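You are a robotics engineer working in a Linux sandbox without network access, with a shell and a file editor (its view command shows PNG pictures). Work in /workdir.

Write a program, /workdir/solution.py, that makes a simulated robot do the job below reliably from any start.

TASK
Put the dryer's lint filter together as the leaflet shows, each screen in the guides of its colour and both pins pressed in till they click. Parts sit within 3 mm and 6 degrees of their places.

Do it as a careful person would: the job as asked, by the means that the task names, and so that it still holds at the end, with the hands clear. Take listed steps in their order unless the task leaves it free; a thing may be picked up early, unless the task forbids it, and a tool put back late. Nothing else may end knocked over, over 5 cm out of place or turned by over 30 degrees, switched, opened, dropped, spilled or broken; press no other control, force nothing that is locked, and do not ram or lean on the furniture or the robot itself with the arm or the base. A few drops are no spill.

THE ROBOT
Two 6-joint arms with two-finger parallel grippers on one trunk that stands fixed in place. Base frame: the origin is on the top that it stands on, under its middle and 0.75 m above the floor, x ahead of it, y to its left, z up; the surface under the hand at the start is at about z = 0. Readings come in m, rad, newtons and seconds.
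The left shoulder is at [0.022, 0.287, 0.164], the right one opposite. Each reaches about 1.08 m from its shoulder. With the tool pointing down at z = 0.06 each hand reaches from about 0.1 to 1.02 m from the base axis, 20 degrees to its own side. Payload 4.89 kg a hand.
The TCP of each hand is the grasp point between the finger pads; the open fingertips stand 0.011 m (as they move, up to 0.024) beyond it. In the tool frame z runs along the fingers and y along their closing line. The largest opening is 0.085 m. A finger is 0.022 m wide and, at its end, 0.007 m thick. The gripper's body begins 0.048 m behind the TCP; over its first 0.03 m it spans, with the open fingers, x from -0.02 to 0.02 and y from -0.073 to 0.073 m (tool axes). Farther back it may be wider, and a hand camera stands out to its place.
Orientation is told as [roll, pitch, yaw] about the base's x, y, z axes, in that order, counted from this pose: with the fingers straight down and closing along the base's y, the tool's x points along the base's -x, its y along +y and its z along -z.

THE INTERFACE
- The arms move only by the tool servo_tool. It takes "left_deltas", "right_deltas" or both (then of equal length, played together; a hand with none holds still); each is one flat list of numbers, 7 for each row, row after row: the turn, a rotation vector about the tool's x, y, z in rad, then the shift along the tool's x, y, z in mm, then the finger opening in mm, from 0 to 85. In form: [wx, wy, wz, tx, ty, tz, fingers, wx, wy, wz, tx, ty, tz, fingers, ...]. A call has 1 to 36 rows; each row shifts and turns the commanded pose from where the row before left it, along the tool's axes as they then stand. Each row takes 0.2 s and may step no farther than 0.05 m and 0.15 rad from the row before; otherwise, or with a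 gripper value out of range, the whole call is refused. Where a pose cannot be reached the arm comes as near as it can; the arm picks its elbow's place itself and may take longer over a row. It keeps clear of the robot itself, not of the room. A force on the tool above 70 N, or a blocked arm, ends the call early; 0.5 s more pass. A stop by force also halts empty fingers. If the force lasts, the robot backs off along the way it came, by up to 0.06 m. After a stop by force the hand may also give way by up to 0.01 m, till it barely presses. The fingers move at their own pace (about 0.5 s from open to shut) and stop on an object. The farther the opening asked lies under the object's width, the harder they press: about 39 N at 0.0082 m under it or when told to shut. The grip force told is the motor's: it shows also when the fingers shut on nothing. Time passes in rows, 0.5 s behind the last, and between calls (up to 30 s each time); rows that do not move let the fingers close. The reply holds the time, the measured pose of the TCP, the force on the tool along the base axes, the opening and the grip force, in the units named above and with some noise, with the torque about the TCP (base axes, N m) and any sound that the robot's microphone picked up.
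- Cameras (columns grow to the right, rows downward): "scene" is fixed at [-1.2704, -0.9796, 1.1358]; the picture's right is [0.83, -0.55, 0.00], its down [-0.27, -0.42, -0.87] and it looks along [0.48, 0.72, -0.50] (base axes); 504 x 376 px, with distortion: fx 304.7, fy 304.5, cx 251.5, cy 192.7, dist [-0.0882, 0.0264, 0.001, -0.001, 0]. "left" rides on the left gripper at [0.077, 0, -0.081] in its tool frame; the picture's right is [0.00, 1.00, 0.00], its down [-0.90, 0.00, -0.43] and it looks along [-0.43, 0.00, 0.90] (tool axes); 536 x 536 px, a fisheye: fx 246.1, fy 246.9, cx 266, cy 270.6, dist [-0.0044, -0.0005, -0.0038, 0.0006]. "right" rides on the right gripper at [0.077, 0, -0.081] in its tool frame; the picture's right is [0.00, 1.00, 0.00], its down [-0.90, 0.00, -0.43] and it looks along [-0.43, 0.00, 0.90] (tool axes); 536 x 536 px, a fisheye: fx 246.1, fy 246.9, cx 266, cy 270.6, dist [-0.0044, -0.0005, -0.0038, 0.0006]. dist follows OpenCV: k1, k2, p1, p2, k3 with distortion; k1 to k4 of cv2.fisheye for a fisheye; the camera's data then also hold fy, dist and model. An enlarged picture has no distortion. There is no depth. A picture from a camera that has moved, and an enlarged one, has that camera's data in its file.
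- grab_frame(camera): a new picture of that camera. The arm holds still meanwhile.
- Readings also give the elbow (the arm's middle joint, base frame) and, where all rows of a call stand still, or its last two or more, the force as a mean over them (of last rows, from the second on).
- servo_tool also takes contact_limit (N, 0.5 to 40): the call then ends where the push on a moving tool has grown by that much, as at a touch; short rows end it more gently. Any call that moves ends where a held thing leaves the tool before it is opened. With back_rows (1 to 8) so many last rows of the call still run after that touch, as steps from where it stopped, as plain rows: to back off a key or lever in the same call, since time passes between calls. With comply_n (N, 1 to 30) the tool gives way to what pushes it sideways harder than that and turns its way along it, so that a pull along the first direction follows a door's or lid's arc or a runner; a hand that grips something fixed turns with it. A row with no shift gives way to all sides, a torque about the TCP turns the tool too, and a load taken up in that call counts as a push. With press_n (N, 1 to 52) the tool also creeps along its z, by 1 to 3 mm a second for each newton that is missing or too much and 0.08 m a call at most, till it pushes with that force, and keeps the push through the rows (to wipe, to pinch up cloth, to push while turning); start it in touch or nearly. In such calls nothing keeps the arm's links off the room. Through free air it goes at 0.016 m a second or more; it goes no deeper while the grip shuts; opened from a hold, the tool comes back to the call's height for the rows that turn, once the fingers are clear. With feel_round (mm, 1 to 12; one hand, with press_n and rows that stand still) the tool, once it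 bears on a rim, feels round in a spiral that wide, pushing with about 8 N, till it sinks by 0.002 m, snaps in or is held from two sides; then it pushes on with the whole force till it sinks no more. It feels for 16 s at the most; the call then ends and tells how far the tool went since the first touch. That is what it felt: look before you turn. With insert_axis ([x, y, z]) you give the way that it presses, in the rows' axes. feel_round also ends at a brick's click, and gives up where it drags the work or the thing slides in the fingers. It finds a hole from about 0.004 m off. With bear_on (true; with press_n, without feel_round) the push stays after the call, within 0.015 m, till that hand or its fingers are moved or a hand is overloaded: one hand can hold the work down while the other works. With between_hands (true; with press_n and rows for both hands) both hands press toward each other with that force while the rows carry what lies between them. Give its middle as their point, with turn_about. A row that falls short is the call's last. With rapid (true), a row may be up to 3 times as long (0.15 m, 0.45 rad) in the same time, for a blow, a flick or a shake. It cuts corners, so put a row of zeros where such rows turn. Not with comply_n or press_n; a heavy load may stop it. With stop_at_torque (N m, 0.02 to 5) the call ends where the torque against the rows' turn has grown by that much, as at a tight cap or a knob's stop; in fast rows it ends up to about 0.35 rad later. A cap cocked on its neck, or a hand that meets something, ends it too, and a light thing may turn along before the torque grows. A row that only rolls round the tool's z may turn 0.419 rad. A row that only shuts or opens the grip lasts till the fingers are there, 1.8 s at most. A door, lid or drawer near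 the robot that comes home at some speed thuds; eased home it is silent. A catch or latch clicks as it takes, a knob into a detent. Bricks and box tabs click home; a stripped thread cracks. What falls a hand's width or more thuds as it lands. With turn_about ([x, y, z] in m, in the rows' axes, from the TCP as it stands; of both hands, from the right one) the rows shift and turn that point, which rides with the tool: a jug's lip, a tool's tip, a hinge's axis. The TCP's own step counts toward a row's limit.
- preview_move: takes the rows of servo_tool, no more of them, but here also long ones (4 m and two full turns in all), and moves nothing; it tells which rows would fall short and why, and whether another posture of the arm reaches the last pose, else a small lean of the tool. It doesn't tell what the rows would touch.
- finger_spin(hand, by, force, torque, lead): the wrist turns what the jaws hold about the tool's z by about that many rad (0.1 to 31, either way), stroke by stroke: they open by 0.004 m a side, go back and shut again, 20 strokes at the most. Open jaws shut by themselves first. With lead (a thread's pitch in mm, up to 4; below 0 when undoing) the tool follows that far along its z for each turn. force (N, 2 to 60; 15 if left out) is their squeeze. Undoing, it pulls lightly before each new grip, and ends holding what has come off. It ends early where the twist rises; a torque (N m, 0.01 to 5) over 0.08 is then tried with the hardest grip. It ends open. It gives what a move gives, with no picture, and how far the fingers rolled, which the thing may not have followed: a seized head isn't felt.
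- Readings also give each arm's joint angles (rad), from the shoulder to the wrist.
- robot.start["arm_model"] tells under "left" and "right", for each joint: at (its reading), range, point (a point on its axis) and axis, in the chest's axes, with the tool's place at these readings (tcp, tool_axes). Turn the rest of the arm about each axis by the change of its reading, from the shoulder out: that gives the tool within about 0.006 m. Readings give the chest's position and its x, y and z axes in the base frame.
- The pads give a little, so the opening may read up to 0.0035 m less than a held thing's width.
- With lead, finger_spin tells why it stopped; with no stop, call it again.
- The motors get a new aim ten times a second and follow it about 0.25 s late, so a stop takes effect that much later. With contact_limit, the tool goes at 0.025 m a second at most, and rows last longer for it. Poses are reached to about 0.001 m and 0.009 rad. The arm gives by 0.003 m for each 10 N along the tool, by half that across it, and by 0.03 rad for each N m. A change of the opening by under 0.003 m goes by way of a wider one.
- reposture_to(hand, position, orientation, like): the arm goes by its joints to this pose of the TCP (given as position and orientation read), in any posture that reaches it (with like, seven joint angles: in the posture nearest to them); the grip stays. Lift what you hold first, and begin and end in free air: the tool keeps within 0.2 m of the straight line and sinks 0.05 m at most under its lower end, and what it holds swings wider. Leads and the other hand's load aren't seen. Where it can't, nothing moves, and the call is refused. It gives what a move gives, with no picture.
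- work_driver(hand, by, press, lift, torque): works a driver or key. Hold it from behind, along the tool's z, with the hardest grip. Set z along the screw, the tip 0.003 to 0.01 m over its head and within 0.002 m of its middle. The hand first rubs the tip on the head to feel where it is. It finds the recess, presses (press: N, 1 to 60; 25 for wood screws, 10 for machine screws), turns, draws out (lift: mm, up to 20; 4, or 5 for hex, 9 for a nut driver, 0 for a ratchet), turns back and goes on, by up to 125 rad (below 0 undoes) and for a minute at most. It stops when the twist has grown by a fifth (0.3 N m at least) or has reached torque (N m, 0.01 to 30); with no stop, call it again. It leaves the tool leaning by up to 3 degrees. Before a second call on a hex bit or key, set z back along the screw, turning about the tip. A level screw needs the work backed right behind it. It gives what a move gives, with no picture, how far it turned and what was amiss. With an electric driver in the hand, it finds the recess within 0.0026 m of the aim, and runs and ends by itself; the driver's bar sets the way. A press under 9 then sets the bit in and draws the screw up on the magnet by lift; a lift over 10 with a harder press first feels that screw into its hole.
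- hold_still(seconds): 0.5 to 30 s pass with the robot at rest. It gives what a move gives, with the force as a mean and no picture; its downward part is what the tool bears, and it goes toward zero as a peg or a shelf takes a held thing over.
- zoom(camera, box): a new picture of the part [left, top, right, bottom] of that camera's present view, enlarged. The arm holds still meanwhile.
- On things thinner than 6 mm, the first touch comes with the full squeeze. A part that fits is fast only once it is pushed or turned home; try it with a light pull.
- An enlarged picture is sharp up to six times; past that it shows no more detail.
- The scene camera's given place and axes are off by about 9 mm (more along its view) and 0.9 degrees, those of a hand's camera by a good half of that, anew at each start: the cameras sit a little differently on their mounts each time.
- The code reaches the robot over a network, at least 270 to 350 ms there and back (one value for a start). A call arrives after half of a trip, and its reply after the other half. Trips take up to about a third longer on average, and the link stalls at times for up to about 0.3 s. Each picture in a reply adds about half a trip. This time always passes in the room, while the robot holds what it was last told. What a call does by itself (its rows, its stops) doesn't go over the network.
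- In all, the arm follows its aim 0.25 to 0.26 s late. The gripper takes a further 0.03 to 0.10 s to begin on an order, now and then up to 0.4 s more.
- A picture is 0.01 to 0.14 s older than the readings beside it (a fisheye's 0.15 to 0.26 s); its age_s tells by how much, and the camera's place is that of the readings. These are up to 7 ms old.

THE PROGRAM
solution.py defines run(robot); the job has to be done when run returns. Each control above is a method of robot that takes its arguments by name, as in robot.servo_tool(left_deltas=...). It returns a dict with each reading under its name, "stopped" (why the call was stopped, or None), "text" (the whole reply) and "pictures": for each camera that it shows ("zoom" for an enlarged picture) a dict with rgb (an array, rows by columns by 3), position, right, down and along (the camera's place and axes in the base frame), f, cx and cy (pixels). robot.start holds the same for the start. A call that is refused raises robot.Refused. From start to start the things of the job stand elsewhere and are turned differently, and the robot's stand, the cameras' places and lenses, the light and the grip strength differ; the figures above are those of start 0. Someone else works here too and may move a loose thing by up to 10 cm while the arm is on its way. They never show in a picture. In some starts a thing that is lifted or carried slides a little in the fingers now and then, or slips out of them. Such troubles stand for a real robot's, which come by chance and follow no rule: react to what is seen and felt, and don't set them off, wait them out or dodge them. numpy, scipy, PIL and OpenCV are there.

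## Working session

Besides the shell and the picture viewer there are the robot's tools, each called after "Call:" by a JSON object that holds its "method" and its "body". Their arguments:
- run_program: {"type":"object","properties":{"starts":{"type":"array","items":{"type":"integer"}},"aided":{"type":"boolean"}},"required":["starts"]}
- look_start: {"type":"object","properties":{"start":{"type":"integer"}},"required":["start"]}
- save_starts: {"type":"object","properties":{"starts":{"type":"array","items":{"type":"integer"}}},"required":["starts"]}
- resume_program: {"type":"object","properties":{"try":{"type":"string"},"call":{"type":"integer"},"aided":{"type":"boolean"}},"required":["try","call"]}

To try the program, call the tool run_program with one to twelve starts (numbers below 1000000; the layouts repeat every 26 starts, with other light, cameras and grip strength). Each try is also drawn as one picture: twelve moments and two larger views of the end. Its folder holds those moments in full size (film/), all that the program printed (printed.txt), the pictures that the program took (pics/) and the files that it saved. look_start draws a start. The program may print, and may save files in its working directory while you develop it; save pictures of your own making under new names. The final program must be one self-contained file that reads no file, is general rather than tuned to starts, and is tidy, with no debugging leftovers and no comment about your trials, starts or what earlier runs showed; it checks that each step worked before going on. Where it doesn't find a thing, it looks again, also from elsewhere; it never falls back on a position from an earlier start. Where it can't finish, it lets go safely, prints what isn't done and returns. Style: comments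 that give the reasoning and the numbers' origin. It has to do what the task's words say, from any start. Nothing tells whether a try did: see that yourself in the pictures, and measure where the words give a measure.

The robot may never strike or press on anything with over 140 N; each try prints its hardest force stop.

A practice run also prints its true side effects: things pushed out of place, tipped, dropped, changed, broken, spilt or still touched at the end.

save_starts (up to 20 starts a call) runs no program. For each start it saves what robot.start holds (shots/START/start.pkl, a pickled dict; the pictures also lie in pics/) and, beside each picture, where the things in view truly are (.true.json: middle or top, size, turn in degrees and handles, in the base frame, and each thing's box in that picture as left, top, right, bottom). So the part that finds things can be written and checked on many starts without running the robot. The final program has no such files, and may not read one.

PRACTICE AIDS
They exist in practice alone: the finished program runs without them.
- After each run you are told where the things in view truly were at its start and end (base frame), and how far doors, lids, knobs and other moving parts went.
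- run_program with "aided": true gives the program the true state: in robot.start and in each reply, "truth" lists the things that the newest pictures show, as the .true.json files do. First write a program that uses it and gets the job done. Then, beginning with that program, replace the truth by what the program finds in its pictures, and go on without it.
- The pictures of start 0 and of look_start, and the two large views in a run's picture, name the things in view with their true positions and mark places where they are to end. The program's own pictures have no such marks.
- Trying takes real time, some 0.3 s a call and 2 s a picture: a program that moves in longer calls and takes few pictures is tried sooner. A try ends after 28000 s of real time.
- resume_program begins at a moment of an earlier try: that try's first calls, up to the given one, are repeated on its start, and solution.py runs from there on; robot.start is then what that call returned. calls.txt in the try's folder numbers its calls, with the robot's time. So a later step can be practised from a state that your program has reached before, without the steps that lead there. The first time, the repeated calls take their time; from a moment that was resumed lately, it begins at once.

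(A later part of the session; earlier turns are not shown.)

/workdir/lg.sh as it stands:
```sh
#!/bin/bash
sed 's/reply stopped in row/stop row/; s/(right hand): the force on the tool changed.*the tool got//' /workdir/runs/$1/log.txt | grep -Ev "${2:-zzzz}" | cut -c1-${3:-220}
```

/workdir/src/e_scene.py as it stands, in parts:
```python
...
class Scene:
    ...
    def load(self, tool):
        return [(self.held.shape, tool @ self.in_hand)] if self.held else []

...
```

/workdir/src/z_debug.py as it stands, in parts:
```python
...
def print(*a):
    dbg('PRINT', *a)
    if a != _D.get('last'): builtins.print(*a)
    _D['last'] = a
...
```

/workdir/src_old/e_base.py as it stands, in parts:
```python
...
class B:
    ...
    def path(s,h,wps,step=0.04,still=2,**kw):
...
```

```bash
cd /workdir && ./lg.sh 025_start79 'survey|board|follow|truth|preview' 200 | tail -32; python3 - <<'E'
import pickle,numpy as np
from scipy.spatial.transform import Rotation
P,st=pickle.load(open('runs/025_start79/path.pkl','rb'))
def f(x): return '<%s|%s>' % (' '.join('%.0f' % v for v in x[:3, 3] * 1e3), ' '.join('%.0f' % v for v in Rotation.from_matrix(x[:3, :3]).as_euler('xyz', True)))
for t,s,ps,op,h in P[-24:]:
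    print('%.0f'%t,len(ps),f(ps[0]),f(ps[-1]),'z-axis',np.round(ps[-1][:3,2],2))
E
```

```text
693.4 v80 c458 inspect pin <276.2 190.2 29.3|-1.3 1.1 -74.9> 0.798 0.8
693.4 v80 c465 plan 0.846 (0.021 <276.2 190.2 58.8|-180.0 0.0 -14.9> None)
710.6 v80 c471 gripped 0.0208 [0.27 0.69 0.55 -1.29 -4.83 -3.93]
719.1 v81 c476 hold [0.54 -0.27 2.39 -4.18 2.63 -0.06] (0.722 0.667) 0.0208 
723.6 v83 c479 hold [0.48 -0.40 2.33 -2.11 0.74 -0.05] (0.667 0.667) 0.0208 
734.5 v84 c485 lowered 1.38 0 [0.00 0.00] [-0.05 0.20 -1.38 1.91 -5.22 1.66]
736.9 v84 c486   reply heard: snap <359.0 126.9 76.4|179.9 -0.1 -112.2> [-3.20 -2.40 19] [-0.07 0.04 -0.02]
736.9 v84 c486 pushed <358.5 126.8 44.1|0.2 -0.1 68.0> [-3.20 -2.40 19]
749.7 v86 c494 seated pin [-0.07 0.28 1.45 -5.99 1.08 -1.29] 0.963 (0.963 0.875 0.308 0.231 0.0488)
749.7 v86 c505 plan 1.2 (0.021 <180.3 314.2 47.6|180.0 0.0 -112.5> None)
765.4 v88 c511 inspect pin <180.9 312.8 21.9|1.0 -1.8 50.0> 0.905 0.889
765.4 v88 c520 plan 0.969 (0.021 <180.9 312.8 51.3|180.0 0.0 -115.0> None)
783.8 v88 c526 gripped 0.0203 [0.59 0.13 0.47 5.38 -0.29 3.16]
789.5 v88 c530   reply heard: thud <200.3 132.6 160.3|179.8 -0.1 -114.3> [0.80 0.40 0.40] [0.01 -0.02 0.00]
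789.5 v88 c530 DROP pin 4 0.123 <200.3 132.6 160.3|179.8 -0.1 -114.3> 0.0116
789.5 v88 c530 PRINT the hand didn't arrive (test drop); looking again
804.1 v91 c557 plan inf None
804.1 v91 c564 plan 0.85 (0.021 <153.0 214.0 57.4|180.0 0.0 150.0> None)
829.2 v93 c570 inspect pin <153.1 213.0 20.5|177.9 8.6 -149.4> 0.678 0.522
829.2 v93 c598 plan 12.8 (0.021 <172.3 213.2 22.7|180.0 -60.0 -179.3> <76.6 160.6 10.5|120.0 -90.0 0.0>)
853.5 v95 c604 inspect pin <153.5 213.7 19.7|179.6 0.1 -151.1> 0.827 0.778
853.5 v95 c629 plan 12.3 (0.021 <134.4 214.0 21.9|-180.0 -60.0 -1.1> <76.6 160.6 10.5|120.0 -90.0 0.0>)
883.8 v97 c644 inspect pin <153.2 214.1 19.7|-179.8 -0.7 50.4> 0.862 0.864
883.8 v97 c890 plan inf None
883.8 v97 c890 PRINT no way to take the pin; looking again
977.4 v97 c918 PRINT the pin wasn't found; looking again
987.8 v97 c946 PRINT the pin wasn't found; looking again
998.1 v97 c974 PRINT the pin wasn't found; looking again
1008.3 v97 c1002 PRINT the pin wasn't found; looking again
1018.7 v97 c1003 PRINT SKIPPED pin
1020.3 v97 c1004 PRINT the filter is together
1020.3 v97 c1004 real 1.33e+03 cpu 163
763 8 <352 109 150|180 -0 158> <202 222 155|180 0 -113> z-axis [-0.  0. -1.]
765 6 <201 221 155|-180 -0 -113> <185 295 135|180 0 -113> z-axis [-0.  0. -1.]
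773 6 <185 296 137|-180 -0 -113> <181 313 135|180 0 -115> z-axis [ 0.  0. -1.]
776 2 <181 312 135|-180 -0 -115> <181 313 81|180 0 -115> z-axis [ 0.  0. -1.]
778 2 <180 312 80|180 0 -115> <181 313 61|180 0 -115> z-axis [ 0.  0. -1.]
781 2 <180 313 61|-180 -0 -115> <181 313 51|180 0 -115> z-axis [ 0.  0. -1.]
785 2 <182 313 52|180 0 -115> <182 313 82|180 0 -115> z-axis [ 0.    0.01 -1.  ]
790 2 <181 313 82|180 0 -115> <200 133 160|180 -0 -114> z-axis [-0. -0. -1.]
790 2 <200 133 160|180 -0 -114> <200 133 160|180 -0 -114> z-axis [-0. -0. -1.]
796 7 <200 133 160|180 -0 -114> <360 186 300|-180 0 -146> z-axis [ 0.  0. -1.]
800 8 <359 183 299|180 0 -145> <220 16 300|180 0 146> z-axis [ 0.  0. -1.]
804 7 <218 17 303|-180 -0 146> <320 -154 300|180 0 146> z-axis [ 0.  0. -1.]
826 8 <321 -154 299|180 -0 145> <195 129 155|180 0 150> z-axis [ 0.  0. -1.]
829 6 <193 129 155|180 0 150> <162 196 135|180 0 150> z-axis [ 0.  0. -1.]
851 8 <162 196 135|180 0 150> <207 125 153|180 -60 -179> z-axis [-0.87 -0.01 -0.5 ]
854 6 <209 125 154|180 -60 -179> <180 195 133|180 -60 -179> z-axis [-0.87 -0.01 -0.5 ]
881 10 <179 195 132|180 -60 -179> <189 292 153|-180 -60 -1> z-axis [ 0.87 -0.02 -0.5 ]
884 6 <190 291 153|-179 -59 -3> <144 197 133|-180 -60 -1> z-axis [ 0.87 -0.02 -0.5 ]
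977 2 <145 197 133|180 -60 -1> <145 197 133|180 -60 -1> z-axis [ 0.87 -0.02 -0.5 ]
988 2 <145 197 133|180 -60 -1> <145 197 133|180 -60 -1> z-axis [ 0.87 -0.02 -0.5 ]
998 2 <146 196 132|180 -60 -1> <146 196 133|180 -60 -1> z-axis [ 0.87 -0.02 -0.5 ]
1008 2 <145 196 134|180 -60 -1> <145 196 134|180 -60 -1> z-axis [ 0.87 -0.02 -0.5 ]
1019 2 <145 196 134|180 -60 -1> <145 196 134|180 -60 -1> z-axis [ 0.87 -0.02 -0.5 ]
1020 2 <145 196 134|180 -60 -1> <145 196 220|180 -60 -1> z-axis [ 0.87 -0.02 -0.5 ]
```

```bash
cd /workdir && ./lg.sh 025_start86 'survey|board|follow|truth' 200 | awk '/preview/{n++; if(n>400) next} {print}' | grep -v preview | tail -22; ./lg.sh 025_start86 'survey|board|follow|truth' 200 | tail -30 | cut -c1-190
```

```text
858.9 v93 c614 gripped 0.0211 [-0.94 -0.04 0.61 2.84 6.70 -0.29]
864.5 v93 c618   reply heard: thud <179.3 190.6 161.0|-179.7 -0.1 -20.1> [-1.20 1.30 0.10] [0.04 0.00 0.00]
864.5 v93 c618 DROP pin 3 0.0678 <179.3 190.6 161.0|-179.7 -0.1 -20.1> 0.0124
864.5 v93 c618 PRINT the hand didn't arrive (test drop); looking again
882.0 v96 c655 plan inf None
882.0 v96 c662 plan 0.849 (0.021 <140.0 229.4 57.4|180.0 0.0 150.0> None)
909.7 v98 c668 inspect pin <140.4 229.5 21.1|179.7 0.4 159.6> 0.853 0.818
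909.7 v98 c697 plan 11.6 (0.021 <158.4 222.8 23.3|180.0 -60.0 159.6> <400.1 -7.6 10.5|90.0 -90.0 0.0>)
931.7 v100 c703 inspect pin <140.0 229.7 19.7|179.7 0.5 -46.7> 0.79 0.727
931.7 v100 c732 plan 11.8 (0.021 <120.8 230.3 21.9|-180.0 -60.0 -1.7> <400.1 -7.6 10.5|90.0 -90.0 0.0>)
931.7 v100 c747 PRINT the hand can't get there; looking again
955.0 v100 c777 plan 11.8 (0.021 <120.8 230.3 21.9|-180.0 -60.0 -1.7> <400.1 -7.6 10.5|90.0 -90.0 0.0>)
955.0 v100 c792 PRINT the hand can't get there; looking again
977.3 v100 c822 plan 11.8 (0.021 <120.8 230.3 21.9|-180.0 -60.0 -1.7> <400.1 -7.6 10.5|90.0 -90.0 0.0>)
977.3 v100 c837 PRINT the hand can't get there; looking again
999.8 v100 c867 plan 11.8 (0.021 <120.8 230.3 21.9|-180.0 -60.0 -1.7> <400.1 -7.6 10.5|90.0 -90.0 0.0>)
999.8 v100 c882 PRINT the hand can't get there; looking again
1022.9 v100 c912 plan 11.8 (0.021 <120.8 230.3 21.9|-180.0 -60.0 -1.7> <400.1 -7.6 10.5|90.0 -90.0 0.0>)
1022.9 v100 c927 PRINT the hand can't get there; looking again
1045.6 v100 c928 PRINT SKIPPED pin
1047.2 v100 c929 PRINT the filter is together
1047.2 v100 c929 real 1.31e+03 cpu 193
999.8 v100 c880   preview right hand would fall short: row 34 (row 34: the arm would meet the robot's body; short by 0.009 m and 0.0 rad; no clear posture reaches the last pose from here; it
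999.8 v100 c881   preview right hand would fall short: row 19, 20, 21, 24 (row 19: the arm would meet the robot's body; short by 0.0 m and 0.087 rad; no clear posture reaches the last pose f
999.8 v100 c882   preview right hand would fall short: row 22, 23, 24, 25, 26, 27, 28 (row 22: the arm would meet the robot's body; short by 0.037 m and 0.0 rad; no clear posture reaches the
999.8 v100 c882 PRINT the hand can't get there; looking again
1022.9 v100 c884   preview right hand would fall short: row 19, 20, 21, 22, 23, 24 (row 19: the arm would meet the other arm; short by 0.003 m and 0.14 rad; no clear posture reaches the last
1022.9 v100 c885   preview right hand would fall short: row 23, 24, 25, 26, 27, 28 (row 23: the arm would meet the other arm; short by 0.023 m and 0.0 rad; no clear posture reaches the last 
1022.9 v100 c886   preview right hand would fall short: row 29, 30, 31, 32, 33, 34 (row 29: the arm would meet the other arm; short by 0.026 m and 0.0 rad; no clear posture reaches the last 
1022.9 v100 c890   preview right hand would fall short: row 24 (row 24: the arm would meet the other arm; short by 0.023 m and 0.0 rad; no clear posture reaches the last pose from here; it d
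1022.9 v100 c891   preview right hand would fall short: row 27, 28 (row 27: the arm would meet the other arm; short by 0.004 m and 0.0 rad; no clear posture reaches the last pose from here; 
1022.9 v100 c892   preview right hand would fall short: row 33, 34 (row 33: the arm would meet the other arm; short by 0.004 m and 0.0 rad; no clear posture reaches the last pose from here; 
1022.9 v100 c912 plan 11.8 (0.021 <120.8 230.3 21.9|-180.0 -60.0 -1.7> <400.1 -7.6 10.5|90.0 -90.0 0.0>)
1022.9 v100 c913   preview right hand would fall short: row 28, 29 (row 28: the arm would meet the robot's body; short by 0.001 m and 0.07 rad; no clear posture reaches the last pose from he
1022.9 v100 c914   preview right hand would fall short: row 31, 33, 34 (row 31: the arm would meet the robot's body; short by 0.001 m and 0.07 rad; no clear posture reaches the last pose fro
1022.9 v100 c915   preview right hand would fall short: row 23, 24, 25, 26 (row 23: the arm would meet the robot's body; short by 0.014 m and 0.0 rad; no clear posture reaches the last pose 
1022.9 v100 c916   preview right hand would fall short: row 29 (row 29: the arm would meet the robot's body; short by 0.001 m and 0.052 rad; no clear posture reaches the last pose from here;
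1022.9 v100 c917   preview right hand would fall short: row 31 (row 31: the arm would meet the robot's body; short by 0.0 m and 0.07 rad; no clear posture reaches the last pose from here; it
1022.9 v100 c918   preview right hand would fall short: row 23, 24, 25 (row 23: the arm would meet the robot's body; short by 0.031 m and 0.0 rad; no clear posture reaches the last pose from
1022.9 v100 c919   preview right hand would fall short: row 29 (row 29: the arm would meet the robot's body; short by 0.002 m and 0.14 rad; no clear posture reaches the last pose from here; 
1022.9 v100 c920   preview right hand would fall short: row 20, 21, 22, 23, 24 (row 20: the arm would meet the robot's body; short by 0.001 m and 0.087 rad; no clear posture reaches the last
1022.9 v100 c921   preview right hand would fall short: row 23, 24, 25, 26, 27, 28 (row 23: the arm would meet the robot's body; short by 0.014 m and 0.0 rad; no clear posture reaches the la
1022.9 v100 c922   preview right hand would fall short: row 33 (row 33: the arm would meet the other arm; short by 0.019 m and 0.0 rad; no clear posture reaches the last pose from here; it d
1022.9 v100 c923   preview right hand would fall short: row 31, 36 (row 31: the arm would meet the robot's body; short by 0.0 m and 0.07 rad; no clear posture reaches the last pose from here
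1022.9 v100 c924   preview right hand would fall short: row 23, 24, 25, 26 (row 23: the arm would meet the robot's body; short by 0.04 m and 0.0 rad; no clear posture reaches the last pose f
1022.9 v100 c925   preview right hand would fall short: row 33 (row 33: the arm would meet the robot's body; short by 0.009 m and 0.0 rad; no clear posture reaches the last pose from here; i
1022.9 v100 c926   preview right hand would fall short: row 18, 19, 20, 23 (row 18: the arm would meet the robot's body; short by 0.001 m and 0.087 rad; no clear posture reaches the last pos
1022.9 v100 c927   preview right hand would fall short: row 21, 22, 23, 24, 25, 26, 27 (row 21: the arm would meet the robot's body; short by 0.036 m and 0.0 rad; no clear posture reaches th
1022.9 v100 c927 PRINT the hand can't get there; looking again
1045.6 v100 c928 PRINT SKIPPED pin
1047.2 v100 c929 PRINT the filter is together
1047.2 v100 c929 real 1.31e+03 cpu 193
```

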